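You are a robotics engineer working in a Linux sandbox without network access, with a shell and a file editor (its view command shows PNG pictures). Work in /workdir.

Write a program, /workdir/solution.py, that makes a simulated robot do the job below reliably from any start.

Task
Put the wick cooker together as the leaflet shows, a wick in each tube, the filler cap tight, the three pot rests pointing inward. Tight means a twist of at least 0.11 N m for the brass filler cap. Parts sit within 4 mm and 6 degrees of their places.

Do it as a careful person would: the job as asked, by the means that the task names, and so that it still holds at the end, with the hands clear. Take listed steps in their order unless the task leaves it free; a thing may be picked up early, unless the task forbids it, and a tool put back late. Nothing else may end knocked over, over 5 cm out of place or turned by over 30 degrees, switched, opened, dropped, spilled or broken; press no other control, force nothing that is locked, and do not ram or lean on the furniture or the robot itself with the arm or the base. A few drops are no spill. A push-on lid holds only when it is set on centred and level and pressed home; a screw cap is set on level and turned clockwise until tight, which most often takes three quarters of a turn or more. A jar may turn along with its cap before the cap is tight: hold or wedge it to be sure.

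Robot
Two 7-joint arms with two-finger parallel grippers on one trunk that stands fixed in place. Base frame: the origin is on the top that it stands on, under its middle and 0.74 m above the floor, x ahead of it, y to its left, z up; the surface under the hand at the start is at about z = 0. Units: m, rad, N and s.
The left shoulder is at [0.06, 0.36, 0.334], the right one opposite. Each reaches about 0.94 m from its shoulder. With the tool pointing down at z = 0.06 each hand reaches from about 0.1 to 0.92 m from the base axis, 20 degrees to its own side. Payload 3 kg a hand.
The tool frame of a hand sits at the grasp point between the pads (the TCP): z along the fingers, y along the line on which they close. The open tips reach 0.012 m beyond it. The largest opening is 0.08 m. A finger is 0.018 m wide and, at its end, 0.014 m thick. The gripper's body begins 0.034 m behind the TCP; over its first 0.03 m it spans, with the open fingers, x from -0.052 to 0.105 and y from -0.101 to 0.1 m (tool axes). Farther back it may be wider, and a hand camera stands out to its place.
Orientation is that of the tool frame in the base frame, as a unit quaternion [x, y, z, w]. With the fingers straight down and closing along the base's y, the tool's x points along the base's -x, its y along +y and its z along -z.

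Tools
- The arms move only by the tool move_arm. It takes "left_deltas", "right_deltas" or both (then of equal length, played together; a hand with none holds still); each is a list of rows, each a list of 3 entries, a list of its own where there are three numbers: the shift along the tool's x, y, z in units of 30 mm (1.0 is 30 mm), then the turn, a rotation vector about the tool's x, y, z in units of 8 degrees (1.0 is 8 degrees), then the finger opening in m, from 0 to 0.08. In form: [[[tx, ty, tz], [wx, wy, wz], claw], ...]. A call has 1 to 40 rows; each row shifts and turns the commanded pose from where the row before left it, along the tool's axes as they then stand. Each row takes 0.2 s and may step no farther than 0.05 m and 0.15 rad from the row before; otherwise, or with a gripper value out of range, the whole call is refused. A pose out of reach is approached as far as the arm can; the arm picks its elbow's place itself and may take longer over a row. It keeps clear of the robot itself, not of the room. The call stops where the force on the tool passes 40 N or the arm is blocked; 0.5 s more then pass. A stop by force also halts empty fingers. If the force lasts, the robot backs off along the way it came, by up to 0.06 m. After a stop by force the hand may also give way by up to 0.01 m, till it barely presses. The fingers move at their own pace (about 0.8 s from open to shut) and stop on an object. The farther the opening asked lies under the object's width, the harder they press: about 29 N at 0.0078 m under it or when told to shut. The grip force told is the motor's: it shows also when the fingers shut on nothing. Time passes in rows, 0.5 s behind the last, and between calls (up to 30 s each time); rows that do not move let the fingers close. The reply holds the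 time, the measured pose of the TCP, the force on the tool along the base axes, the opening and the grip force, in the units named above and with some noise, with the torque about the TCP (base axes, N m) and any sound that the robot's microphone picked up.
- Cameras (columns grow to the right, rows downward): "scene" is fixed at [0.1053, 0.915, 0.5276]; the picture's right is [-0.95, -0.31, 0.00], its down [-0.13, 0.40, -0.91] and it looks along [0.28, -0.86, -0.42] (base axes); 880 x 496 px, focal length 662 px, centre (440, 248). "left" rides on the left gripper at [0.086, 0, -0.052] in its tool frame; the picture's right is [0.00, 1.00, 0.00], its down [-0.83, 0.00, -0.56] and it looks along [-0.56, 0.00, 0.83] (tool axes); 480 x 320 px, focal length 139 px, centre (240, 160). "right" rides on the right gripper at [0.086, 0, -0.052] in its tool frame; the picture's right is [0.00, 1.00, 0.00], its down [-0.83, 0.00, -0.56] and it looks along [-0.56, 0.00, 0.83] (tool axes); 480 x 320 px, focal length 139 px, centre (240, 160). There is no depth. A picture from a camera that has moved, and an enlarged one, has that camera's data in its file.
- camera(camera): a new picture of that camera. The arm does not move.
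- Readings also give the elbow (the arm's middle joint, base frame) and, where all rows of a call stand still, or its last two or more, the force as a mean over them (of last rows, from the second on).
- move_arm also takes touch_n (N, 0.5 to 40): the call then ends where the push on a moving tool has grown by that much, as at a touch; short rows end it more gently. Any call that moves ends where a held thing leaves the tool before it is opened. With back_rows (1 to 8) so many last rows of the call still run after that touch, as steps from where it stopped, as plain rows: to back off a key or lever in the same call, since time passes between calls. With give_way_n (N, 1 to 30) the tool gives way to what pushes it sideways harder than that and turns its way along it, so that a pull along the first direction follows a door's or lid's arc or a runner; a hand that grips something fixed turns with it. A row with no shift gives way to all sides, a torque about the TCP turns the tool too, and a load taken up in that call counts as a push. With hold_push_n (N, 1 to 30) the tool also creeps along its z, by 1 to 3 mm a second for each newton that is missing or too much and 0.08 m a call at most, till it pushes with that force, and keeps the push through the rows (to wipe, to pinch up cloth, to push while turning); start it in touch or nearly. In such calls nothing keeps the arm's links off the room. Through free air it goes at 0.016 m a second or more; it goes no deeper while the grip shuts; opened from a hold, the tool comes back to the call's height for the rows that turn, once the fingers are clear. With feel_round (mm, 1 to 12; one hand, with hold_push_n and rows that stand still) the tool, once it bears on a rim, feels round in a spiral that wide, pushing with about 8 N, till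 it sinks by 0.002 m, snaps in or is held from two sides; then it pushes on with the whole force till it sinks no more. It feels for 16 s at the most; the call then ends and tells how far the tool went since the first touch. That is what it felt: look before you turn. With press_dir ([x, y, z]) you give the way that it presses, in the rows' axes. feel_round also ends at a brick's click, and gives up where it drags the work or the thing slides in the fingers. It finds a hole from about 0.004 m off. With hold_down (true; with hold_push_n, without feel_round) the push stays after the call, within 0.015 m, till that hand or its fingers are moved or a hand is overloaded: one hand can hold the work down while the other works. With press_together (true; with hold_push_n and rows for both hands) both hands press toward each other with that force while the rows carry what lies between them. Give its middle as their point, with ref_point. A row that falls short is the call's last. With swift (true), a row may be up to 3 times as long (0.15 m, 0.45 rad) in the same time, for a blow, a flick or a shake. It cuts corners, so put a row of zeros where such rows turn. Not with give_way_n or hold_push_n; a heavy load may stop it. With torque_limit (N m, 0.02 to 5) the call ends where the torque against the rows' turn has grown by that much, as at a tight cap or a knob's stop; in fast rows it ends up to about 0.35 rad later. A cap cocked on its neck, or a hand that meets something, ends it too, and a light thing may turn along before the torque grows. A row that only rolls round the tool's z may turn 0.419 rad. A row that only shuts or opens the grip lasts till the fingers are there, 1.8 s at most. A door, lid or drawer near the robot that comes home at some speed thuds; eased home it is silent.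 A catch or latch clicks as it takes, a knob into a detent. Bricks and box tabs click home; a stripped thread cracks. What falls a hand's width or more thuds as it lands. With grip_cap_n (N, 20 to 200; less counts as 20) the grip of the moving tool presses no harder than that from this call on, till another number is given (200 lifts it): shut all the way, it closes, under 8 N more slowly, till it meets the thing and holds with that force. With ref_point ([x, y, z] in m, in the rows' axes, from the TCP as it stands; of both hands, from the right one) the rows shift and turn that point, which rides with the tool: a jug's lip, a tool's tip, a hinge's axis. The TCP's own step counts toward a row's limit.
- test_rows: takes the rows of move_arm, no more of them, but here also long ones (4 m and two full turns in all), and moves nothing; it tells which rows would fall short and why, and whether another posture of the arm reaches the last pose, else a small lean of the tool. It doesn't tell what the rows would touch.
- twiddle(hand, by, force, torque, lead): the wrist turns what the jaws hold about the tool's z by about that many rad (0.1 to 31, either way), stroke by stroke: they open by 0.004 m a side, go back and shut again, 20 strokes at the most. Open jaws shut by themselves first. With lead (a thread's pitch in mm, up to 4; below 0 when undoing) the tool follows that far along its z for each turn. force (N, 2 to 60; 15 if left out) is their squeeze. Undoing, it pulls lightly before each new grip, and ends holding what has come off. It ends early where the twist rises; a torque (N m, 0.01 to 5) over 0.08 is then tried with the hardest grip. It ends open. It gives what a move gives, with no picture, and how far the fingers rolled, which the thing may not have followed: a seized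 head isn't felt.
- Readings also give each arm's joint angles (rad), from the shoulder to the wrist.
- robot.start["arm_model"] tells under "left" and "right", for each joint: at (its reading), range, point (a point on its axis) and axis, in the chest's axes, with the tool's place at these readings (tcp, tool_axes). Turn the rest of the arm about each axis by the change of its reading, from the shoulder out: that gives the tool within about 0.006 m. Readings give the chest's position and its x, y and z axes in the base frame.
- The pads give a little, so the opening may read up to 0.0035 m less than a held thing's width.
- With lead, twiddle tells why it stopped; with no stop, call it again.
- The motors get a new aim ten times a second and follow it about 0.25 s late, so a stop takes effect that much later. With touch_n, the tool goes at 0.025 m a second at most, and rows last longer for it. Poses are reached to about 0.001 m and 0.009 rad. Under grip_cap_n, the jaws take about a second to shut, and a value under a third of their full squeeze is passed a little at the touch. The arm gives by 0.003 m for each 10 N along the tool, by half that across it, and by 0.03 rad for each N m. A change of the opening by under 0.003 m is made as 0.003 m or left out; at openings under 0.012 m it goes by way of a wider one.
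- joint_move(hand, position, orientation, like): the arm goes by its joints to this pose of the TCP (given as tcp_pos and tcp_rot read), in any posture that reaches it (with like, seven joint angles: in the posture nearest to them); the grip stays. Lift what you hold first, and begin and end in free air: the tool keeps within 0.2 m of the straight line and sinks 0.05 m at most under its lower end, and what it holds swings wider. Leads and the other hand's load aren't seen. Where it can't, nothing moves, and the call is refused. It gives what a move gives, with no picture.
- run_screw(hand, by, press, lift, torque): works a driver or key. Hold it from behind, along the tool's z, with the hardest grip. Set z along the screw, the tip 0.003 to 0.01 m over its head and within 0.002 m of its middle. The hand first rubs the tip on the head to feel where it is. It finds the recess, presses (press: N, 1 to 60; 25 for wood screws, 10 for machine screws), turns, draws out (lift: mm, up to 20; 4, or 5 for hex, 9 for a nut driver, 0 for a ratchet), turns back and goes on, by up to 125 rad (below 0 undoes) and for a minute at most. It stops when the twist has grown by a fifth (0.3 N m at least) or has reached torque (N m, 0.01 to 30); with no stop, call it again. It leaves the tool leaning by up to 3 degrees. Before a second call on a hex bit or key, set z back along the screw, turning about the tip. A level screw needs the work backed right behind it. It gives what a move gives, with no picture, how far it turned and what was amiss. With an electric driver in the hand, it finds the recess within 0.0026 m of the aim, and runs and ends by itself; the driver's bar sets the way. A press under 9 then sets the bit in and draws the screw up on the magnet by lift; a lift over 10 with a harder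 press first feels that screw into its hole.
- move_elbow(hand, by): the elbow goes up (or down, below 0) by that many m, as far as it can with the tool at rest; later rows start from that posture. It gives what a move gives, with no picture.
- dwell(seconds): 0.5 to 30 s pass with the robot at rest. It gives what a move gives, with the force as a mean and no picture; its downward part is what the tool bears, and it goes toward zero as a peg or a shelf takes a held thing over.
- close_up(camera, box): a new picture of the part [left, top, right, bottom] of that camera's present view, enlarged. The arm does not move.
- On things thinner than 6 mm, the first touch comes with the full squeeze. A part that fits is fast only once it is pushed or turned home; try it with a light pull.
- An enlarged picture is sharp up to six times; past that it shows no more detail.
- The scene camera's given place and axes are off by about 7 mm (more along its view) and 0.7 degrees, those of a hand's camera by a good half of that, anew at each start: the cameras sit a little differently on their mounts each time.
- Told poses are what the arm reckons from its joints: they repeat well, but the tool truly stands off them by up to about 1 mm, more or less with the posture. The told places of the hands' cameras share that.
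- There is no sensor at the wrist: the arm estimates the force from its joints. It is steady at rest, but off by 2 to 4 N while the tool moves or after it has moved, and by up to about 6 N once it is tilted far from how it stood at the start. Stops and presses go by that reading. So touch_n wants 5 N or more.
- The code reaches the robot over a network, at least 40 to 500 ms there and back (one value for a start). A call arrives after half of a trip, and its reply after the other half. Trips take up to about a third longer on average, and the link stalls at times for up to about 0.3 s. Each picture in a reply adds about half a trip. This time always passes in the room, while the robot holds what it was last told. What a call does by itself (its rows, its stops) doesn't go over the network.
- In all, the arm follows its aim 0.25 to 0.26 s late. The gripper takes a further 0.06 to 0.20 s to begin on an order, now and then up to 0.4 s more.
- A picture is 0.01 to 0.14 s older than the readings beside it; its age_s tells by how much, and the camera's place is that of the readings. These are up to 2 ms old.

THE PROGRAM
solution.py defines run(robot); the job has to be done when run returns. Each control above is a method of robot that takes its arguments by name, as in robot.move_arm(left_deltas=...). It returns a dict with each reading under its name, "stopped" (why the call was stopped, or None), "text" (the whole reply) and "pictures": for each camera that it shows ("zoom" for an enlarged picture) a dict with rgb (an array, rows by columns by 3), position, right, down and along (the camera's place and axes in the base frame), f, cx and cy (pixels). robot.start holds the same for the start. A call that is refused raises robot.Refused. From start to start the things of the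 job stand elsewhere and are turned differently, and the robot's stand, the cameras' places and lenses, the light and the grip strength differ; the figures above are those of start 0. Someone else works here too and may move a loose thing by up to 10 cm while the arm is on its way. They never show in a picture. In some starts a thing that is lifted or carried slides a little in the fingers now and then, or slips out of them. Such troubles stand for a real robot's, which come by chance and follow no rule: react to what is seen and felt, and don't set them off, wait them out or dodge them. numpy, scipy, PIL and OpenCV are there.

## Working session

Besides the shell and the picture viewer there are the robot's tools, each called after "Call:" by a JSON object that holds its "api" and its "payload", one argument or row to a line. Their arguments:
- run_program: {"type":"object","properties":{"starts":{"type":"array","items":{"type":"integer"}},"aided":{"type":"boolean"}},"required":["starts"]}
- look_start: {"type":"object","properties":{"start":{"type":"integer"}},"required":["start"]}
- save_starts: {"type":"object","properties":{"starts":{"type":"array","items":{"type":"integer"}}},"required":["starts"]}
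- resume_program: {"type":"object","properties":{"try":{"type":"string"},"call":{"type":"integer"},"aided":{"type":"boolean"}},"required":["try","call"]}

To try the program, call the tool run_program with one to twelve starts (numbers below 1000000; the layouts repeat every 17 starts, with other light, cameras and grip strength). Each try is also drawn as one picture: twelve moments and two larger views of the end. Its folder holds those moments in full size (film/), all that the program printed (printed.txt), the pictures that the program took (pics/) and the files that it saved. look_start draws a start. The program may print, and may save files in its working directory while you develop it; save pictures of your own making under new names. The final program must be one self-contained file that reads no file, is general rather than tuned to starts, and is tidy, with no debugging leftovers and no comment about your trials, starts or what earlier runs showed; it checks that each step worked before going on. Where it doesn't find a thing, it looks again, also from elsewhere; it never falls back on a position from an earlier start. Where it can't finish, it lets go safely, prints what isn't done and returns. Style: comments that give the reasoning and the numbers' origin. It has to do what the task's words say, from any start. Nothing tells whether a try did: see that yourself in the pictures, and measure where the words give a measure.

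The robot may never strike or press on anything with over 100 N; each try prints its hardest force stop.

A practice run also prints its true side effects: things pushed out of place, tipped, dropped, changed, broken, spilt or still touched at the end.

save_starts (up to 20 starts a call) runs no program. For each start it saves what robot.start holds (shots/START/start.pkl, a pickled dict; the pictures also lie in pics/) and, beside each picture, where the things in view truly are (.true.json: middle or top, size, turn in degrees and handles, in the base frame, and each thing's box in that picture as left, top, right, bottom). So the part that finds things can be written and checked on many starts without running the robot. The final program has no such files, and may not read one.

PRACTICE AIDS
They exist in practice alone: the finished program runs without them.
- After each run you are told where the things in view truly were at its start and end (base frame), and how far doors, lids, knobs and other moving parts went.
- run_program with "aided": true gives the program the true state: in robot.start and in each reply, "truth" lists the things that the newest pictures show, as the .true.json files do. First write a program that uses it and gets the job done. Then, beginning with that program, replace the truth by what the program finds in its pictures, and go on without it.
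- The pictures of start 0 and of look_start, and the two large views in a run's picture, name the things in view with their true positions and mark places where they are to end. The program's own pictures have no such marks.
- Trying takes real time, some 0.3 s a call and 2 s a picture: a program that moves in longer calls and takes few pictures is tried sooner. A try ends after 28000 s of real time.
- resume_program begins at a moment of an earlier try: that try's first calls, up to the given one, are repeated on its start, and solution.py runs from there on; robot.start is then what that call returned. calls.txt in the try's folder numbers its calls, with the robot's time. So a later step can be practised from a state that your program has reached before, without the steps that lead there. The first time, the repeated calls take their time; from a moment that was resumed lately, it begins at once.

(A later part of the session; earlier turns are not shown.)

Call:
{"api": "run_program", "payload": {
  "starts": [25,26,27,28,29,30],
  "aided": true
}}

```text
start 25: the program ran to its end; ended at 1110 s after 491 calls; force stops 0; side effects: none; picture: runs/036_start25/film.png
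truly, at the start (base frame, m): green fuel tank middle [0.362, 0.018, 0.062], turned -90.0 degrees; cotton wick middle [0.252, -0.152, 0.041], turned -90.0 degrees; cotton wick middle [0.252, -0.2, 0.041], turned -90.0 degrees; cotton wick middle [0.252, -0.248, 0.041], turned -90.0 degrees; cotton wick middle [0.302, -0.152, 0.041], turned -90.0 degrees; cotton wick middle [0.302, -0.2, 0.041], turned -90.0 degrees; cotton wick middle [0.302, -0.248, 0.041], turned -90.0 degrees; narrow burner sleeve middle [0.325, 0.364, 0.051], turned 81.0 degrees; wide burner sleeve middle [0.226, 0.201, 0.051], turned -170.0 degrees; wind shield middle [0.432, 0.228, 0.054], turned -90.0 degrees; flame spreader middle [0.266, -0.335, 0.021], turned -110.0 degrees; iron pot rest middle [0.438, -0.147, 0.072], turned 0.0 degrees; iron pot rest middle [0.439, -0.197, 0.072], turned 0.0 degrees; iron pot rest middle [0.439, -0.247, 0.072], turned 0.0 degrees; brass filler cap middle [0.479, -0.282, 0.016], turned 122.0 degrees; leaflet middle [0.622, 0.018, 0.133], turned -90.0 degrees
truly, at the end (base frame, m): green fuel tank middle [0.362, 0.018, 0.062], turned -90.0 degrees; cotton wick middle [0.362, -0.02, 0.106], turned -150.0 degrees; cotton wick middle [0.395, 0.037, 0.106], turned -165.0 degrees; cotton wick middle [0.329, 0.038, 0.106], turned -90.0 degrees; cotton wick middle [0.329, 0.0, 0.106], turned 2.0 degrees; cotton wick middle [0.395, -0.001, 0.106], turned 120.0 degrees; cotton wick middle [0.363, 0.056, 0.106], turned 135.0 degrees; narrow burner sleeve middle [0.362, 0.018, 0.116], turned -39.0 degrees; wide burner sleeve middle [0.363, 0.018, 0.116], turned 176.0 degrees; wind shield middle [0.363, 0.018, 0.109], turned -105.0 degrees; flame spreader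 middle [0.362, 0.019, 0.163], turned 161.0 degrees; iron pot rest middle [0.329, -0.04, 0.127], turned -120.0 degrees; iron pot rest middle [0.429, 0.019, 0.127], turned 0.0 degrees; iron pot rest middle [0.33, 0.077, 0.127], turned 120.0 degrees; brass filler cap middle [0.275, 0.018, 0.074], turned 120.0 degrees
#77 Trying again: the filler cap is not where it was.
#447 Trying again: the pot rest is not where it was.
#490 The cooker is put together.
#492 calls 492 t 1110 cpu 130

start 26: the program ran to its end; ended at 1229 s after 527 calls; force stops 0; side effects: none; picture: runs/036_start26/film.png
truly, at the start (base frame, m): green fuel tank middle [0.359, 0.0, 0.062], turned 8.0 degrees; cotton wick middle [0.252, -0.152, 0.041], turned -90.0 degrees; cotton wick middle [0.252, -0.2, 0.041], turned -90.0 degrees; cotton wick middle [0.252, -0.248, 0.041], turned -90.0 degrees; cotton wick middle [0.302, -0.152, 0.041], turned -90.0 degrees; cotton wick middle [0.302, -0.2, 0.041], turned -90.0 degrees; cotton wick middle [0.302, -0.248, 0.041], turned -90.0 degrees; narrow burner sleeve middle [0.303, 0.321, 0.051], turned 61.0 degrees; wide burner sleeve middle [0.224, 0.303, 0.051], turned -174.0 degrees; wind shield middle [0.432, 0.228, 0.054], turned -90.0 degrees; flame spreader middle [0.306, -0.311, 0.021], turned -139.0 degrees; iron pot rest middle [0.439, -0.147, 0.072], turned 0.0 degrees; iron pot rest middle [0.439, -0.197, 0.072], turned 0.0 degrees; iron pot rest middle [0.439, -0.247, 0.072], turned 0.0 degrees; brass filler cap middle [0.484, -0.311, 0.016], turned 29.0 degrees; leaflet middle [0.635, 0.022, 0.133], turned -90.0 degrees
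truly, at the end (base frame, m): green fuel tank middle [0.359, 0.002, 0.062], turned 7.0 degrees; cotton wick middle [0.397, 0.007, 0.106], turned -37.0 degrees; cotton wick middle [0.335, 0.032, 0.106], turned -158.0 degrees; cotton wick middle [0.345, -0.033, 0.106], turned -128.0 degrees; cotton wick middle [0.382, -0.027, 0.106], turned -128.0 degrees; cotton wick middle [0.374, 0.037, 0.106], turned -144.0 degrees; cotton wick middle [0.322, -0.002, 0.106], turned -38.0 degrees; narrow burner sleeve middle [0.359, 0.001, 0.116], turned 38.0 degrees; wide burner sleeve middle [0.359, 0.002, 0.116], turned 0.0 degrees; wind shield middle [0.358, 0.001, 0.109], turned -97.0 degrees; flame spreader middle [0.359, 0.002, 0.163], turned 93.0 degrees; iron pot rest middle [0.421, -0.023, 0.127], turned -23.0 degrees; iron pot rest middle [0.35, 0.068, 0.127], turned 97.0 degrees; iron pot rest middle [0.306, -0.039, 0.127], turned -143.0 degrees; brass filler cap middle [0.371, -0.084, 0.074], turned 52.0 degrees
#143 Trying again: the filler cap is not screwed home.
#526 The cooker is put together.
#528 calls 528 t 1229 cpu 117

start 27: the program ran to its end; ended at 860 s after 459 calls; force stops 0; side effects: none; picture: runs/036_start27/film.png
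truly, at the start (base frame, m): green fuel tank middle [0.362, 0.018, 0.062], turned -90.0 degrees; cotton wick middle [0.252, -0.152, 0.041], turned -90.0 degrees; cotton wick middle [0.252, -0.2, 0.041], turned -90.0 degrees; cotton wick middle [0.252, -0.248, 0.041], turned -90.0 degrees; cotton wick middle [0.302, -0.152, 0.041], turned -90.0 degrees; cotton wick middle [0.302, -0.2, 0.041], turned -90.0 degrees; cotton wick middle [0.302, -0.248, 0.041], turned -90.0 degrees; narrow burner sleeve middle [0.232, 0.338, 0.051], turned -7.0 degrees; wind shield middle [0.413, 0.272, 0.054], turned -113.0 degrees; flame spreader middle [0.262, -0.354, 0.018], turned -107.0 degrees; iron pot rest middle [0.438, -0.147, 0.072], turned 0.0 degrees; iron pot rest middle [0.439, -0.197, 0.072], turned 0.0 degrees; iron pot rest middle [0.439, -0.247, 0.072], turned 0.0 degrees; brass filler cap middle [0.515, -0.338, 0.013], turned 168.0 degrees; leaflet middle [0.633, 0.055, 0.133], turned -90.0 degrees; blue napkin middle [0.461, -0.438, 0.018], its own corners [[0.342, -0.411, 0.001], [0.454, -0.382, 0.001], [0.538, -0.38, 0.001], [0.454, -0.553, 0.001]], 26% lying open
truly, at the end (base frame, m): green fuel tank middle [0.362, 0.019, 0.062], turned -90.0 degrees; cotton wick middle [0.362, -0.02, 0.106], turned -150.0 degrees; cotton wick middle [0.395, 0.037, 0.106], turned -29.0 degrees; cotton wick middle [0.329, 0.038, 0.106], turned -105.0 degrees; cotton wick middle [0.329, 0.0, 0.106], turned 0.0 degrees; cotton wick middle [0.395, 0.0, 0.106], turned -120.0 degrees; cotton wick middle [0.362, 0.057, 0.106], turned -15.0 degrees; narrow burner sleeve middle [0.361, 0.018, 0.116], turned 68.0 degrees; wide burner sleeve middle [0.361, 0.02, 0.116], turned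 -107.0 degrees; wind shield middle [0.362, 0.019, 0.109], turned -128.0 degrees; flame spreader middle [0.362, 0.018, 0.163], turned -46.0 degrees; iron pot rest middle [0.329, -0.039, 0.127], turned -120.0 degrees; iron pot rest middle [0.429, 0.019, 0.127], turned 0.0 degrees; iron pot rest middle [0.329, 0.077, 0.127], turned 120.0 degrees; brass filler cap middle [0.275, 0.019, 0.074], turned -179.0 degrees
#458 The cooker is put together.
#460 calls 460 t 860 cpu 119

start 28: the program ran to its end; ended at 1976 s after 842 calls; force stops 0; side effects: none; picture: runs/036_start28/film.png
truly, at the start (base frame, m): green fuel tank middle [0.368, -0.002, 0.062], turned 8.0 degrees; cotton wick middle [0.252, -0.152, 0.041], turned -90.0 degrees; cotton wick middle [0.252, -0.2, 0.041], turned -90.0 degrees; cotton wick middle [0.252, -0.248, 0.041], turned -90.0 degrees; cotton wick middle [0.302, -0.152, 0.041], turned -90.0 degrees; cotton wick middle [0.302, -0.2, 0.041], turned -90.0 degrees; cotton wick middle [0.302, -0.248, 0.041], turned -90.0 degrees; narrow burner sleeve middle [0.238, 0.364, 0.051], turned 87.0 degrees; wide burner sleeve middle [0.272, 0.213, 0.051], turned -90.0 degrees; wind shield middle [0.419, 0.324, 0.054], turned -92.0 degrees; flame spreader middle [0.497, -0.309, 0.021], turned 16.0 degrees; iron pot rest middle [0.438, -0.147, 0.072], turned 0.0 degrees; iron pot rest middle [0.439, -0.197, 0.072], turned 0.0 degrees; iron pot rest middle [0.439, -0.247, 0.072], turned 0.0 degrees; brass filler cap middle [0.414, -0.314, 0.016], turned 14.0 degrees; leaflet middle [0.622, 0.018, 0.133], turned -90.0 degrees
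truly, at the end (base frame, m): green fuel tank middle [0.368, -0.001, 0.062], turned 8.0 degrees; narrow burner sleeve middle [0.367, -0.002, 0.116], turned 141.0 degrees; wide burner sleeve middle [0.366, 0.0, 0.116], turned -52.0 degrees; wind shield middle [0.369, -0.002, 0.109], turned -114.0 degrees; flame spreader middle [0.367, -0.001, 0.163], turned 70.0 degrees; iron pot rest middle [0.43, -0.026, 0.127], turned -22.0 degrees; iron pot rest middle [0.358, 0.064, 0.127], turned 98.0 degrees; iron pot rest middle [0.475, 0.227, 0.011], turned -131.0 degrees
#274 Trying again: the narrow sleeve is not where it was.
#410 Trying again: the pot rest did not go into its seat.
#417 Trying again: the right arm stopped (stopped in row 19 (right hand): the force on the tool changed by as much as was asked; the commanded pose now lies on the row's line, as far along as the tool got).
#425 Trying again: the pot rest needs another grip.
#505 Trying again: a part slipped out of the right hand.
#533 Trying again: the pot rest needs another grip.
#563 Trying again: the pot rest needs another grip.
#592 Trying again: a part slipped out of the right hand.
#623 Trying again: a part slipped out of the right hand.
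#654 Trying again: the pot rest needs another grip.
#688 Trying again: the pot rest needs another grip.
#718 Trying again: the pot rest needs another grip.
#752 Trying again: the pot rest needs another grip.
#783 Trying again: the pot rest needs another grip.
#812 Trying again: the pot rest needs another grip.
#840 Giving up: the pot rest needs another grip. Not mounted: pot rest.
#843 calls 843 t 1976 cpu 460

start 29: the program ran to its end; ended at 1324 s after 575 calls; force stops 0; side effects: none; picture: runs/036_start29/film.png
truly, at the start (base frame, m): green fuel tank middle [0.285, 0.003, 0.062], turned -3.0 degrees; cotton wick middle [0.196, -0.15, 0.041], turned -89.0 degrees; cotton wick middle [0.197, -0.198, 0.041], turned -89.0 degrees; cotton wick middle [0.198, -0.246, 0.041], turned -89.0 degrees; cotton wick middle [0.246, -0.149, 0.041], turned -89.0 degrees; cotton wick middle [0.247, -0.197, 0.041], turned -89.0 degrees; cotton wick middle [0.248, -0.245, 0.041], turned -89.0 degrees; narrow burner sleeve middle [0.194, 0.398, 0.048], turned 92.0 degrees; wide burner sleeve middle [0.178, 0.254, 0.051], turned 15.0 degrees; wind shield middle [0.368, 0.234, 0.054], turned -89.0 degrees; flame spreader middle [0.289, -0.3, 0.021], turned -89.0 degrees; iron pot rest middle [0.382, -0.141, 0.072], turned 1.0 degrees; iron pot rest middle [0.383, -0.191, 0.072], turned 1.0 degrees; iron pot rest middle [0.384, -0.241, 0.072], turned 1.0 degrees; brass filler cap middle [0.393, -0.322, 0.016], turned 9.0 degrees; leaflet middle [0.574, -0.016, 0.133], turned -89.0 degrees
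truly, at the end (base frame, m): green fuel tank middle [0.285, 0.003, 0.062], turned -3.0 degrees; cotton wick middle [0.322, 0.002, 0.106], turned -122.0 degrees; cotton wick middle [0.268, 0.038, 0.106], turned -122.0 degrees; cotton wick middle [0.302, -0.03, 0.106], turned -78.0 degrees; cotton wick middle [0.305, 0.036, 0.106], turned 102.0 degrees; cotton wick middle [0.247, 0.005, 0.106], turned 162.0 degrees; narrow burner sleeve middle [0.284, 0.003, 0.116], turned -16.0 degrees; wide burner sleeve middle [0.284, 0.003, 0.116], turned 42.0 degrees; wind shield middle [0.284, 0.002, 0.109], turned -106.0 degrees; flame spreader middle [0.284, 0.004, 0.163], turned -47.0 degrees; iron pot rest middle [0.341, -0.034, 0.127], turned -33.0 degrees; iron pot rest middle [0.289, 0.07, 0.127], turned 87.0 degrees; iron pot rest middle [0.225, -0.026, 0.127], turned -153.0 degrees; brass filler cap middle [0.28, -0.083, 0.074], turned 157.0 degrees
#424 Trying again: the pot rest is not where it was.
#442 Trying again: the pot rest is not where it was.
#574 The cooker is put together.
#576 calls 576 t 1324 cpu 389

start 30: the program ran to its end; ended at 914 s after 474 calls; force stops 0; side effects: none; picture: runs/036_start30/film.png
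truly, at the start (base frame, m): green fuel tank middle [0.362, 0.018, 0.062], turned -90.0 degrees; cotton wick middle [0.252, -0.152, 0.041], turned -90.0 degrees; cotton wick middle [0.252, -0.2, 0.041], turned -90.0 degrees; cotton wick middle [0.252, -0.248, 0.041], turned -90.0 degrees; cotton wick middle [0.302, -0.152, 0.041], turned -90.0 degrees; cotton wick middle [0.302, -0.2, 0.041], turned -90.0 degrees; cotton wick middle [0.302, -0.248, 0.041], turned -90.0 degrees; narrow burner sleeve middle [0.256, 0.366, 0.051], turned 71.0 degrees; wide burner sleeve middle [0.129, 0.132, 0.043], turned -102.0 degrees; wind shield middle [0.432, 0.228, 0.054], turned -90.0 degrees; flame spreader middle [0.282, -0.334, 0.021], turned -5.0 degrees; iron pot rest middle [0.438, -0.147, 0.072], turned 0.0 degrees; iron pot rest middle [0.439, -0.197, 0.072], turned 0.0 degrees; iron pot rest middle [0.439, -0.247, 0.072], turned 0.0 degrees; brass filler cap middle [0.482, -0.314, 0.016], turned 99.0 degrees; leaflet middle [0.63, 0.012, 0.133], turned -88.0 degrees
truly, at the end (base frame, m): green fuel tank middle [0.368, 0.023, 0.062], turned -91.0 degrees; cotton wick middle [0.401, 0.041, 0.106], turned -165.0 degrees; cotton wick middle [0.335, 0.005, 0.106], turned 0.0 degrees; cotton wick middle [0.399, 0.003, 0.106], turned -61.0 degrees; cotton wick middle [0.368, 0.061, 0.106], turned -16.0 degrees; narrow burner sleeve middle [0.368, 0.021, 0.116], turned 159.0 degrees; wide burner sleeve middle [0.366, 0.024, 0.116], turned -103.0 degrees; wind shield middle [0.368, 0.022, 0.109], turned -106.0 degrees; flame spreader middle [0.368, 0.02, 0.163], turned -129.0 degrees; iron pot rest middle [0.333, -0.035, 0.127], turned -120.0 degrees; iron pot rest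 middle [0.434, 0.021, 0.127], turned -1.0 degrees; iron pot rest middle [0.335, 0.081, 0.127], turned 119.0 degrees; brass filler cap middle [0.281, 0.024, 0.074], turned 22.0 degrees
#140 Trying again: the tank was not where it had been.
#473 The cooker is put together.
#475 calls 475 t 914 cpu 149
```

```bash
cd /workdir; awk '/^== rest/{f=1} f' runs/036_start28/debug.txt | grep -v "locate\|see_tank" | cut -c1-190 | head -90
```

```text
== rest  call 383 t 761 cpu 88
  plan right [ 0.4551 -0.1466  0.1281] lean -1 yaw 180
    fit #384 confirm rest n1 sup 0.79 d [0.1 0.0 -0.2] [ 0. -0. -0.] tilt 5.2 err [3.6 1.5 -0.9] true tilt 3
  plan right [ 0.4544 -0.1462  0.1293] lean 7 yaw 180
    fit #387 confirm rest n1 sup 0.79 d [-0.2 -0.1 0.3] [ 0.  -0.3  0.2] tilt 3.2 err [0.6 0.7 0.6] true tilt 3
    fit #390 confirm rest n1 sup 0.75 d [-0.0 -0.1 0.3] [-0.1 -0.1 -0.1] tilt 3.1 err [0.8 0.7 1.0] true tilt 3
  picked call 393 w 0.0043
    fit #396 measure_load rest n2 sup 0.83 d [0.0 -0.1 -0.0] [ 0.3 -0.  -0. ] tilt 0.4 err [1.1 0.0 17.2] true tilt 1
    fit #402 measure_load rest n2 sup 0.87 d [0.0 0.0 0.0] [ 0.6 -0.  -0.2] tilt 0.3 err [0.6 -0.1 17.0] true tilt 0
   STOP 406 move_arm stopped in row 8 (right hand): the force on the tool changed by as much as was asked; the commanded pose now lies on the row's line, as far along as the tool got
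   STOP 408 move_arm stopped in row 3 (right hand): the force on the tool changed by as much as was asked; the commanded pose now lies on the row's line, as far along as the tool got
Trying again: the pot rest did not go into its seat.
== rest  call 410 t 818 cpu 94
    fit #412 measure_load rest n2 sup 0.84 d [-0.0 -0.0 -0.0] [0.3 0.  0.2] tilt 0.5 err [2.1 -0.3 15.7] true tilt 1
   STOP 416 move_arm stopped in row 19 (right hand): the force on the tool changed by as much as was asked; the commanded pose now lies on the row's line, as far along as the tool got
Trying again: the right arm stopped (stopped in row 19 (right hand): the force on the tool changed by as much as was asked; the commanded pose now lies on the row's line, as far along as the
== rest  call 417 t 825 cpu 94
   STOP 420 move_arm stopped in row 11 (right hand): the force on the tool changed by as much as was asked; the commanded pose now lies on the row's line, as far along as the tool got
   STOP 422 move_arm stopped in row 3 (right hand): the force on the tool changed by as much as was asked; the commanded pose now lies on the row's line, as far along as the tool got
Trying again: the pot rest needs another grip.
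== rest  call 425 t 860 cpu 94
  scan [ 0.46   -0.1457  0.    ]
  plan right [ 0.4547 -0.1458  0.1281] lean -1 yaw 180
    fit #432 confirm rest n1 sup 0.81 d [0.2 0.3 -0.1] [ 0.3 -0.2 -0.1] tilt 1.8 err [1.2 2.8 -0.7] true tilt 1
  plan right [ 0.4554 -0.1449  0.1279] lean -2 yaw 179
    fit #435 confirm rest n1 sup 0.86 d [-0.3 -0.0 -0.3] [0.  0.1 0. ] tilt 0.8 err [-0.1 0.8 -0.2] true tilt 1
    fit #438 confirm rest n1 sup 0.82 d [-0.3 -0.1 -0.1] [ 0.2 -0.2 -0.4] tilt 0.9 err [-0.2 0.7 -0.1] true tilt 1
  picked call 441 w 0.0050
    fit #444 measure_load rest n2 sup 0.94 d [0.0 -0.1 -0.0] [ 0.2 -0.   0.2] tilt 0.1 err [-1.4 0.9 0.2] true tilt 0
    fit #450 measure_load rest n2 sup 1.00 d [0.0 0.1 -0.0] [-0.1 -0.  -0.2] tilt 0.1 err [-1.0 0.7 -0.4] true tilt 0
    fit #458 sits_right rest n1 sup 0.84 d [0.3 0.1 1.7] [-0.8 -2.   0.2] tilt 2.1 err [1.2 -0.3 0.8] true tilt 2
== rest  call 459 t 910 cpu 105
  plan left [ 0.4552 -0.1978  0.1279] lean 0 yaw 178
    fit #463 confirm rest n1 sup 0.68 d [-0.0 -0.1 -0.3] [-0.  -0.   0.3] tilt 3.0 err [-1.4 1.7 -0.1] true tilt 3
  plan left [ 0.4518 -0.1977  0.1277] lean -2 yaw 179
    fit #466 confirm rest n1 sup 0.83 d [0.1 0.1 -0.6] [-0.   0.5 -0.1] tilt 1.9 err [-1.1 1.1 0.1] true tilt 3
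    fit #469 confirm rest n1 sup 0.80 d [-0.1 -0.3 0.0] [-0.2 -0.1  0.4] tilt 2.5 err [-1.0 0.4 0.2] true tilt 3
  picked call 472 w 0.0050
    fit #475 measure_load rest n2 sup 1.00 d [0.0 0.0 0.0] [ 0.1 -0.   0.3] tilt 0.3 err [-0.6 -0.1 -0.3] true tilt 0
    fit #481 measure_load rest n2 sup 0.97 d [0.0 0.0 0.0] [-0. -0. -0.] tilt 0.3 err [-0.3 -0.2 -0.5] true tilt 0
    fit #489 sits_right rest n1 sup 0.82 d [-0.1 -0.2 1.3] [ 0.9  0.2 -0.4] tilt 0.9 err [-0.1 2.3 0.8] true tilt 2
== rest  call 490 t 958 cpu 112
  plan right [ 0.4549 -0.2471  0.1281] lean -1 yaw 179
    fit #494 confirm rest n1 sup 0.72 d [0.1 -0.0 -0.2] [-0.  0.  0.] tilt 2.1 err [0.2 0.5 0.1] true tilt 3
  plan right [ 0.4531 -0.2461  0.1278] lean -2 yaw -180
    fit #497 confirm rest n1 sup 0.83 d [-0.2 0.0 -0.1] [ 0.1 -0.2  0.1] tilt 2.2 err [-0.2 0.6 0.4] true tilt 3
    fit #500 confirm rest n1 sup 0.78 d [-0.3 0.0 -0.3] [ 0.  -0.2  0. ] tilt 2.2 err [-0.3 0.7 0.1] true tilt 3
  picked call 503 w 0.0050
   STOP 504 joint_move stopped (right hand): the held thing left the tool; the commanded pose is now the measured one
   SOUND 504 None 0.0], [-0.0001, 1.0, 0.0], [0.0, 0.0, 1.0]] heard: thud stopped (right hand): the held thing left the tool; the commanded pose is now the measured one
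Trying again: a part slipped out of the right hand.
== rest  call 505 t 990 cpu 118
  scan [ 0.4476 -0.2279  0.    ]
    fit #515 confirm rest n1 sup 0.95 d [0.0 -0.1 -0.3] [-0.1  0.2 -0. ] tilt 89.9 err [-0.1 0.4 -1.0] true tilt 90
    fit #519 confirm rest n1 sup 0.90 d [-0.2 -0.1 0.5] [-0.3 -0.2 -0.1] tilt 90.4 err [-0.5 0.4 -0.0] true tilt 90
   STOP 521 move_arm stopped in row 9 (left hand): the force on the tool changed by as much as was asked; the commanded pose now lies on the row's line, as far along as the tool got
    fit #523 confirm rest n1 sup 0.94 d [-0.5 0.1 0.4] [-0.3 -0.2  0. ] tilt 90.3 err [-0.9 0.4 0.1] true tilt 90
  picked call 526 w 0.0110
   STOP 530 move_arm stopped in row 12 (left hand): the force on the tool changed by as much as was asked; the commanded pose now lies on the row's line, as far along as the tool got
Trying again: the pot rest needs another grip.
== rest  call 533 t 1082 cpu 150
  scan [0.4198 0.3422 0.    ]
    fit #546 confirm rest n1 sup 0.91 d [0.1 0.1 -0.3] [0.  0.2 0. ] tilt 90.0 err [0.3 0.4 -0.9] true tilt 90
    fit #550 confirm rest n1 sup 0.91 d [0.0 0.6 0.3] [-0.3  0.2  0. ] tilt 90.3 err [-0.0 1.0 0.1] true tilt 90
    fit #554 confirm rest n1 sup 0.88 d [-0.0 0.1 -0.1] [-0.2  0.1 -0. ] tilt 90.2 err [0.1 1.3 -0.4] true tilt 90
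  picked call 557 w 0.0110
   STOP 560 move_arm stopped in row 12 (right hand): the force on the tool changed by as much as was asked; the commanded pose now lies on the row's line, as far along as the tool got
Trying again: the pot rest needs another grip.
== rest  call 563 t 1156 cpu 171
  scan [0.4669 0.2139 0.    ]
    fit #578 confirm rest n1 sup 0.80 d [0.2 0.2 -0.6] [-0.3 -0.2 -0.1] tilt 89.6 err [0.9 0.7 -2.3] true tilt 90
    fit #582 confirm rest n1 sup 0.77 d [0.3 -0.1 -0.2] [ 0.1 -0.   0.1] tilt 90.0 err [1.0 0.3 -2.0] true tilt 90
   STOP 584 move_arm stopped in row 9 (right hand): the force on the tool changed by as much as was asked; the commanded pose now lies on the row's line, as far along as the tool got
    fit #586 confirm rest n1 sup 0.66 d [0.5 -0.2 0.2] [-0.1 -0.2 -0.2] tilt 89.8 err [1.3 0.2 -1.5] true tilt 90
  picked call 589 w 0.0110
   STOP 591 move_arm stopped in row 17 (right hand): the held thing left the tool; the commanded pose is now the measured one
   SOUND 591 None [0.0, 1.0, 0.0], [0.0, 0.0, 1.0]] heard: thud stopped in row 17 (right hand): the held thing left the tool; the commanded pose is now the measured one
Trying again: a part slipped out of the right hand.
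== rest  call 592 t 1246 cpu 206
  scan [0.2998 0.3143 0.    ]
    fit #609 confirm rest n1 sup 0.88 d [-0.3 0.3 -0.6] [-0.4 -0.2  0. ] tilt 90.4 err [0.0 1.1 -1.1] true tilt 90
    fit #613 confirm rest n1 sup 0.93 d [-0.3 0.1 -0.4] [-0.1  0.1  0.2] tilt 89.9 err [-0.2 0.5 -0.8] true tilt 90
   STOP 615 move_arm stopped in row 9 (right hand): the force on the tool changed by as much as was asked; the commanded pose now lies on the row's line, as far along as the tool got
    fit #617 confirm rest n1 sup 0.90 d [-0.1 0.3 -0.4] [0.  0.2 0.2] tilt 89.8 err [-0.2 0.7 -1.0] true tilt 90
  picked call 620 w 0.0110
   STOP 622 move_arm stopped in row 16 (right hand): the held thing left the tool; the commanded pose is now the measured one
   SOUND 622 None [0.0, 1.0, 0.0], [0.0, 0.0, 1.0]] heard: thud stopped in row 16 (right hand): the held thing left the tool; the commanded pose is now the measured one
Trying again: a part slipped out of the right hand.
== rest  call 623 t 1330 cpu 237
  scan [0.4552 0.266  0.    ]
```

```bash
cd /workdir && python lg2.py 036:28 388 403 rest 2>&1 | cut -c1-260; cat t20.py | head -30
```

```text
388 move_ r 1 {} [ 0.4504 -0.1471  0.1653] z [-0.161  0.009 -0.987] F [0.3, 0.2, 0.3] w 0.0261 
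389 move_ r 10 {'touch_n': 6.0} [ 0.4536 -0.1467  0.1291] z [-0.161  0.009 -0.987] F [1.3, -1.8, 0.9] w 0.0261 
390 close_up [('n pot rest', [0.438, -0.147, 0.071], 3, 0.0), ('n pot rest', [0.438, -0.197, 0.071], 3, 0.0), ('n pot rest', [0.438, -0.247, 0.071], 3, 0.0)]
391 move_ r 1 {} [ 0.4539 -0.1469  0.1292] z [-0.161  0.007 -0.987] F [1.6, -2.4, 1.2] w 0.005 
392 move_ r 8 {} [ 0.4538 -0.147   0.1696] z [-0.161  0.009 -0.987] F [1.0, -0.6, -0.4] w 0.0043 
393 move_ r 8 {} [ 0.4538 -0.1479  0.2795] z [-0.161  0.009 -0.987] F [2.5, -1.3, -1.2] w 0.0043 
394 joint r 0 {} [ 0.448  -0.0325  0.3078] z [-0.2    0.077 -0.977] F [-1.0, -0.9, 0.1] w 0.0043 
395 close_up [('n pot rest', [0.429, -0.026, 0.234], 1, -22.0), ('n pot rest', [0.438, -0.197, 0.071], 3, 0.0), ('n pot rest', [0.438, -0.247, 0.071], 3, 0.0)]
396 close_up [('n pot rest', [0.43, -0.026, 0.234], 1, -22.0), ('n pot rest', [0.438, -0.197, 0.071], 3, 0.0), ('n pot rest', [0.438, -0.247, 0.071], 3, 0.0)]
397 close_up [('n pot rest', [0.43, -0.026, 0.234], 1, -22.0), ('n pot rest', [0.438, -0.197, 0.071], 3, 0.0), ('n pot rest', [0.438, -0.247, 0.071], 3, 0.0)]
398 close_up [('n pot rest', [0.43, -0.026, 0.234], 1, -22.0), ('n pot rest', [0.438, -0.197, 0.071], 3, 0.0), ('n pot rest', [0.438, -0.247, 0.071], 3, 0.0)]
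399 move_ r 1 {} [ 0.4483 -0.0333  0.3078] z [-0.192  0.088 -0.978] F [0.5, -1.4, -0.1] w 0.0043 
400 move_ r 19 {'touch_n': 10.0} [ 0.4485 -0.0327  0.2236] z [-0.192  0.086 -0.978] F [0.2, -1.2, 1.4] w 0.0043 
401 close_up [('n pot rest', [0.431, -0.026, 0.15], 0, -22.0), ('n pot rest', [0.438, -0.197, 0.071], 3, 0.0), ('n pot rest', [0.438, -0.247, 0.071], 3, 0.0)]
402 close_up [('n pot rest', [0.431, -0.026, 0.15], 0, -22.0), ('n pot rest', [0.438, -0.197, 0.071], 3, 0.0), ('n pot rest', [0.438, -0.247, 0.071], 3, 0.0)]
403 close_up [('n pot rest', [0.431, -0.026, 0.15], 0, -22.0), ('n pot rest', [0.438, -0.197, 0.071], 3, 0.0), ('n pot rest', [0.438, -0.247, 0.071], 3, 0.0)]
"""true in-hand positions of carried parts"""
import sys,pickle,glob,numpy as np
from scipy.spatial.transform import Rotation as Rot
np.set_printoptions(suppress=True,precision=1,linewidth=200)
for d in sys.argv[1:]:
    L=pickle.load(open(d+'/log.pkl','rb')); st={}; last={}
    print('==',d)
    for i,(n,k,r) in enumerate(L):
        if isinstance(r,str): continue
        for s in('left','right'):
            if s+'_tcp_pos' in r: st[s]=(np.array(r[s+'_tcp_pos']),Rot.from_quat(r[s+'_tcp_rot']).as_matrix(),r[s+'_grip_width'],r[s+'_gripper_force'])
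        if r.get('truth') and r.get('pictures'):
            for s in st:
                p,R,w,f=st[s]
                ts=[(np.linalg.norm(np.array(t['centre'])-p),t) for t in r['truth'] if 'centre' in t and any(x in t['name'] for x in('cap','wick','sleeve','shield','spreader','rest'))]
                if not ts: continue
                dd,t=min(ts,key=lambda a:a[0])
                loc=1000*(np.array(t['centre'])-p)@R
                if f>5 and dd<.09:
                    if last.get(s): print('  before',last[s]); last[s]=None
                    print('     #%d %s %s %s tilt %s w %.4f'%(i,s,t['name'],loc,t['tilt'],w))
                elif dd<.09: last[s]='#%d %s %s %s tilt %s'%(i,s,t['name'],loc,t['tilt'])
```

View /workdir/v/m.png

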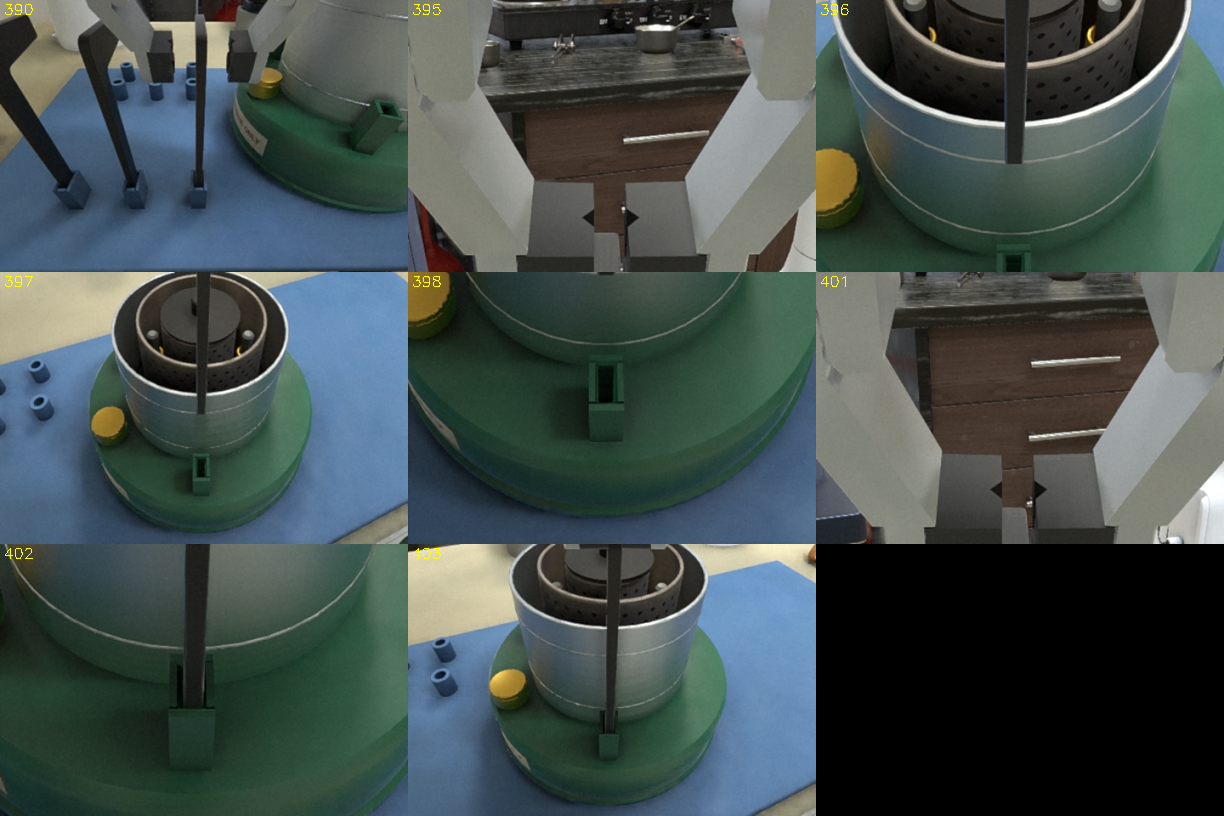

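```bash
cd /workdir && cat t30.py | head -50; python t20.py runs/036_start2[5-9] runs/036_start30 | awk '/==/{print} /before/{b=$0; n=0} /^     #/{if(n==0){print b} if (n==0) print; n++}' | cut -c1-110 | paste - - | cut -c1-200 | head -100
```

```text
"""rest_by_ends on recorded in-hand pictures"""
from t24 import *
G=lib(); Pose,Part,Fit,unit=G['Pose'],G['Part'],G['Fit'],G['unit']; UP=G['UP']
for name in sys.argv[1:]:
    r=Run(G,name)
    for m in re.finditer(r'fit #(\d+) measure_over_seat rest n2',r.debug):
        i=int(m.group(1)); views=[r.view(i-1),r.view(i)]; tool=views[0].tool
        part=Part('rest',tool@Pose([0,0,.12],np.diag([-1.,1,-1])))
        jaws=tool.R[:,1]; level=unit(np.cross(jaws,UP)); frame=Pose(tool.p,np.c_[level,jaws,np.cross(level,jaws)])
        slack=np.array([.0003,.0003,.003,.015,.06,.02])
        part.pose=G['rest_by_ends'](part,views,slack,frame)
        fit=Fit(part,views,slack*[0,1,0,1,0,1],frame).search(.003); P=fit.pose(); h=tool.inverse()@P
        t=min(r.true(i,'rest'),key=lambda t:np.linalg.norm(t['centre']-tool.p))
        print(name,i,'sup %.2f'%fit.support,'foot',(1000*h.p).round(1),'err',(1000*(P([.017,0,.064])-t['centre'])).round(1),'tilt %.1f/%s'%(np.degrees(np.arccos(P.R[2,2])),t['tilt']))
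== runs/036_start25	  before #92 right brass filler cap [ 4.4  0.5 14.8] tilt 0
     #98 right brass filler cap [ 4.6  0.1 15.6] tilt 3 w 0.0257	  before #157 left cotton wick [ 0.1 -0.9 24.3] tilt 0
     #163 left cotton wick [ 0.8 -0.  23.8] tilt 1 w 0.0090	  before #178 left cotton wick [-2.5 -1.4 29.9] tilt 0
     #183 left cotton wick [-3.  -0.8 30.3] tilt 1 w 0.0083	  before #200 left cotton wick [-0.1 -0.3 24.6] tilt 0
     #205 left cotton wick [ 0.   0.1 25.1] tilt 0 w 0.0090	  before #222 left cotton wick [ 0.4 -0.4 24.5] tilt 0
     #228 left cotton wick [ 0.1 -0.1 24.8] tilt 0 w 0.0086	  before #245 left cotton wick [ 0.9 -0.6 25. ] tilt 0
     #250 left cotton wick [ 0.   0.3 24.8] tilt 0 w 0.0086	  before #267 left cotton wick [-0.  -0.6 24.5] tilt 0
     #272 left cotton wick [-0.4  0.  25. ] tilt 0 w 0.0090	  before #294 right narrow burner sleeve [ 0.4  0.8 32.8] tilt 0
     #302 right narrow burner sleeve [ 0.  -0.4 33. ] tilt 0 w 0.0569	  before #319 right wide burner sleeve [-0.  48.4 37.8] tilt 0
     #326 right wide burner sleeve [-0.6 48.4 38.5] tilt 0 w 0.0029	  before #344 left wind shield [ -0.2 -64.9  46.5] tilt 0
     #350 left wind shield [  0.1 -65.   47.6] tilt 1 w 0.0029	  before #365 left flame spreader [ 1.2 -0.8 13.6] tilt 0
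     #371 left flame spreader [ 0.9  0.4 14.1] tilt 0 w 0.0130	  before #388 right iron pot rest [-17.7   0.2  56.2] tilt 3
     #393 right iron pot rest [-17.3   0.3  56.1] tilt 0 w 0.0050	  before #416 right iron pot rest [-18.1   1.3  54.9] tilt 3
     #421 right iron pot rest [-18.5  -0.6  54.4] tilt 1 w 0.0050	  before #466 left iron pot rest [-18.6  -3.9  55. ] tilt 3
     #472 left iron pot rest [-18.9  -0.2  55.4] tilt 1 w 0.0050	== runs/036_start26
  before #73 right brass filler cap [-0.6  0.7 10.9] tilt 0	     #79 right brass filler cap [-0.1  0.6 10.4] tilt 0 w 0.0259
  before #205 left cotton wick [-0.7 -0.2 26.1] tilt 0	     #211 left cotton wick [-0.4  0.6 26.4] tilt 0 w 0.0081
  before #231 left cotton wick [-4.   0.4 26. ] tilt 0	     #237 left cotton wick [-4.4  0.1 26.4] tilt 0 w 0.0080
  before #256 left cotton wick [-0.6 -0.5 26.6] tilt 0	     #262 left cotton wick [-0.6  0.  26.1] tilt 0 w 0.0080
  before #279 left cotton wick [ 0.3  0.2 24.7] tilt 0	     #285 left cotton wick [ 0.8  0.6 24. ] tilt 0 w 0.0087
  before #302 left cotton wick [-0.1  0.7 25.2] tilt 0	     #307 left cotton wick [-0.9 -0.3 25.6] tilt 0 w 0.0087
  before #324 left cotton wick [-0.2  0.8 24.6] tilt 0	     #329 left cotton wick [ 0.1  0.4 25.2] tilt 0 w 0.0087
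  before #349 right narrow burner sleeve [ 1.6  0.8 32.1] tilt 0	     #356 right narrow burner sleeve [ 1.2  0.7 32.9] tilt 0 w 0.0574
  before #371 right wide burner sleeve [  1.6 -48.   37.2] tilt 0	     #378 right wide burner sleeve [ -0.3 -48.3  38.5] tilt 1 w 0.0021
  before #396 left wind shield [ -0.  -64.6  47.4] tilt 0	     #402 left wind shield [  0.6 -64.4  48.6] tilt 1 w 0.0027
  before #417 left flame spreader [-0.4  0.  12.3] tilt 0	     #424 left flame spreader [ 0.3 -0.1 12.3] tilt 0 w 0.0131
  before #441 right iron pot rest [-16.4   1.4  55.5] tilt 3	     #446 right iron pot rest [-16.5   0.7  55.6] tilt 1 w 0.0050
  before #472 left iron pot rest [-15.3  -0.7  56.3] tilt 3	     #477 left iron pot rest [-17.6  -0.2  56.2] tilt 1 w 0.0050
  before #503 right iron pot rest [-17.2   0.6  54.4] tilt 3	     #508 right iron pot rest [-18.   -0.3  54.3] tilt 3 w 0.0050
== runs/036_start27	  before #79 right brass filler cap [-0.1  0.   8.7] tilt 26
     #86 right brass filler cap [ 0.4 -0.3  9.3] tilt 2 w 0.0258	  before #143 left cotton wick [-0.1 -1.  24.8] tilt 0
     #149 left cotton wick [ 0.2 -0.3 24.9] tilt 0 w 0.0088	  before #164 left cotton wick [-4.4 -0.1 26. ] tilt 0
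     #169 left cotton wick [-4.4 -0.9 25.7] tilt 0 w 0.0082	  before #186 left cotton wick [ 0.2 -0.6 24.3] tilt 0
     #191 left cotton wick [ 0.6 -0.4 24.7] tilt 0 w 0.0088	  before #208 left cotton wick [ 0.7 -0.1 25.3] tilt 0
     #214 left cotton wick [ 1.2  0.  26. ] tilt 0 w 0.0088	  before #231 left cotton wick [-0.3 -0.7 24.8] tilt 0
     #236 left cotton wick [-0.5  0.1 25.6] tilt 0 w 0.0088	  before #253 left cotton wick [ 0.3 -0.6 25.2] tilt 0
     #258 left cotton wick [ 0.3 -0.  23.7] tilt 0 w 0.0088	  before #278 right narrow burner sleeve [13.5 -0.8 34. ] tilt 0
     #284 right narrow burner sleeve [13.4 -0.4 34.4] tilt 0 w 0.0571	  before #304 left wide burner sleeve [-13.9 -48.8  39.8] tilt 0
     #310 left wide burner sleeve [-15.7 -47.1  40. ] tilt 1 w 0.0027	  before #331 left wind shield [ -0.6 -65.1  47.1] tilt 0
     #337 left wind shield [ -0.  -64.9  47.4] tilt 1 w 0.0020	  before #356 right flame spreader [-8.1 -0.1 15.5] tilt 14
     #363 right flame spreader [-7.6 -0.3 15.4] tilt 1 w 0.0129	  before #377 right iron pot rest [-20.    1.2  55.1] tilt 3
     #382 right iron pot rest [-20.3   0.4  54.3] tilt 1 w 0.0051	  before #405 right iron pot rest [-16.9   1.4  55.9] tilt 3
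     #410 right iron pot rest [-17.   -0.5  55.6] tilt 1 w 0.0051	  before #436 left iron pot rest [-18.2  -3.4  55.4] tilt 3
     #442 left iron pot rest [-18.1  -0.6  55.6] tilt 1 w 0.0051	== runs/036_start28
  before #75 right brass filler cap [ 0.1 -0.   9.4] tilt 0	     #81 right brass filler cap [0.8 0.2 9.8] tilt 0 w 0.0261
  before #143 left cotton wick [ 0.9 -0.1 24.9] tilt 0	     #149 left cotton wick [-0.2  0.5 24.8] tilt 0 w 0.0086
  before #164 left cotton wick [-4.8 -0.2 26.2] tilt 0	     #170 left cotton wick [-4.6 -0.1 26.3] tilt 0 w 0.0080
  before #187 left cotton wick [-0.3 -0.7 25.3] tilt 0	     #193 left cotton wick [ 0.4 -0.1 25.7] tilt 0 w 0.0090
  before #210 left cotton wick [ 0.7  0.  25.3] tilt 0	     #216 left cotton wick [ 0.6 -0.2 24.4] tilt 0 w 0.0086
  before #233 left cotton wick [ 0.6  0.6 25.3] tilt 0	     #238 left cotton wick [-0.5  0.7 24.5] tilt 0 w 0.0086
  before #255 left cotton wick [ 0.2  0.5 24.7] tilt 0	     #260 left cotton wick [-0.4 -0.  24.6] tilt 0 w 0.0086
  before #299 right narrow burner sleeve [12.8  0.3 33.8] tilt 0	     #305 right narrow burner sleeve [13.2  0.3 34.2] tilt 0 w 0.0570
  before #321 right wide burner sleeve [ 0.3 48.3 38.1] tilt 0	     #327 right wide burner sleeve [-0.3 47.3 38.7] tilt 0 w 0.0030
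  before #346 left wind shield [ -0.1 -64.1  47.1] tilt 0	     #352 left wind shield [  0.5 -64.   47.9] tilt 1 w 0.0026
  before #370 right flame spreader [ 0.2 -0.3 12.6] tilt 0	     #376 right flame spreader [ 0.4 -0.1 12.3] tilt 0 w 0.0131
  before #390 right iron pot rest [-6.   0.9 59.9] tilt 3	     #395 right iron pot rest [-3.8  0.9 76.4] tilt 1 w 0.0043
  before #438 right iron pot rest [-17.2   0.3  56.3] tilt 1	     #443 right iron pot rest [-15.7   0.3  56.7] tilt 0 w 0.0050
  before #469 left iron pot rest [-15.3   0.7  56.6] tilt 3	     #474 left iron pot rest [-16.3   0.7  56.2] tilt 0 w 0.0050
== runs/036_start29	  before #77 left brass filler cap [0.6 0.8 9.5] tilt 0
     #84 left brass filler cap [-0.  -0.6 10.3] tilt 0 w 0.0255	  before #152 left cotton wick [-5.6 -0.5 26. ] tilt 0
     #159 left cotton wick [-4.6 -0.3 26.4] tilt 0 w 0.0080	  before #178 right cotton wick [-8.5 -0.5 26.9] tilt 0
     #184 right cotton wick [-8.9 -0.6 26.6] tilt 0 w 0.0080	  before #204 left cotton wick [ 1.6  0.9 24.6] tilt 0
     #210 left cotton wick [ 0.8 -0.2 25. ] tilt 0 w 0.0088	  before #225 left cotton wick [-4.8 -0.8 26.1] tilt 0
     #231 left cotton wick [-4.3 -0.2 26.3] tilt 0 w 0.0080	  before #249 left cotton wick [-0.7  0.7 24.7] tilt 0
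     #256 left cotton wick [-0.2 -0.1 25.3] tilt 0 w 0.0088	  before #273 left cotton wick [ 6.4  0.9 25.8] tilt 0
     #280 left cotton wick [ 6.5  0.1 25.6] tilt 0 w 0.0080	  before #298 left narrow burner sleeve [-23.4   0.1  27.1] tilt 12
     #305 left narrow burner sleeve [-23.9  -0.3  27.3] tilt 0 w 0.0567	  before #323 right wide burner sleeve [ 1.1 48.6 38.3] tilt 0
     #331 right wide burner sleeve [-0.5 48.2 38.9] tilt 0 w 0.0028	  before #350 left wind shield [  0.5 -65.2  47.4] tilt 0
     #356 left wind shield [ -0.8 -63.8  49.7] tilt 1 w 0.0024	  before #371 left flame spreader [-0.2 -0.2 12.3] tilt 0
     #378 left flame spreader [ 0.1  0.2 12.7] tilt 1 w 0.0129	  before #395 right iron pot rest [-17.7   1.6  55.3] tilt 3
     #400 right iron pot rest [-17.6   0.2  55.4] tilt 0 w 0.0049	  before #470 left iron pot rest [-17.9   0.1  56.4] tilt 3
     #475 left iron pot rest [-17.7   0.2  56.2] tilt 0 w 0.0049	  before #553 right iron pot rest [-16.6   1.3  56.2] tilt 3
     #558 right iron pot rest [-16.7   0.3  55.8] tilt 0 w 0.0049	== runs/036_start30
  before #81 right brass filler cap [-0.9 -0.2 10.4] tilt 0	     #87 right brass filler cap [-0.1  0.5 10.9] tilt 0 w 0.0259
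  before #164 left cotton wick [ 0.9 -0.5 24.8] tilt 0	     #170 left cotton wick [-0.   0.6 25.2] tilt 0 w 0.0090
  before #185 left cotton wick [-0.8  0.2 27.5] tilt 0	     #190 left cotton wick [ 0.1  0.6 27.4] tilt 0 w 0.0078
  before #207 left cotton wick [-0.4  0.4 24.9] tilt 0	     #212 left cotton wick [-0.5  0.9 24.6] tilt 0 w 0.0090
  before #229 left cotton wick [-0.6  0.5 24.3] tilt 0	     #235 left cotton wick [ 0.9 -0.  24.6] tilt 0 w 0.0087
  before #252 left cotton wick [ 1.5  0.5 24.8] tilt 0	     #257 left cotton wick [ 0.1  0.6 24.9] tilt 0 w 0.0087
  before #274 left cotton wick [ 1.   0.2 24.6] tilt 0	     #279 left cotton wick [ 0.7 -0.5 25. ] tilt 0 w 0.0087
  before #300 right narrow burner sleeve [12.3 -0.6 32.8] tilt 0	     #306 right narrow burner sleeve [11.8  0.3 33.3] tilt 0 w 0.0573
  before #325 left wide burner sleeve [-14.4 -47.6  37.9] tilt 0	     #331 left wide burner sleeve [-14.3 -46.9  38.8] tilt 0 w 0.0025
  before #346 left wind shield [  1.3 -66.   47.2] tilt 0	     #352 left wind shield [  0.8 -65.3  47.7] tilt 1 w 0.0027
  before #367 left flame spreader [ 2.3  0.9 13.4] tilt 0	     #373 left flame spreader [ 2.4 -0.9 12.6] tilt 0 w 0.0129
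  before #392 right iron pot rest [-17.    0.8  55.3] tilt 3	     #397 right iron pot rest [-16.9  -0.2  54.9] tilt 1 w 0.0050
  before #420 right iron pot rest [-17.6   1.3  55.5] tilt 3	     #425 right iron pot rest [-17.3   0.4  55.5] tilt 1 w 0.0050
  before #451 left iron pot rest [-18.2  -4.4  56.4] tilt 3	     #457 left iron pot rest [-19.3   0.9  56.2] tilt 0 w 0.0050
```

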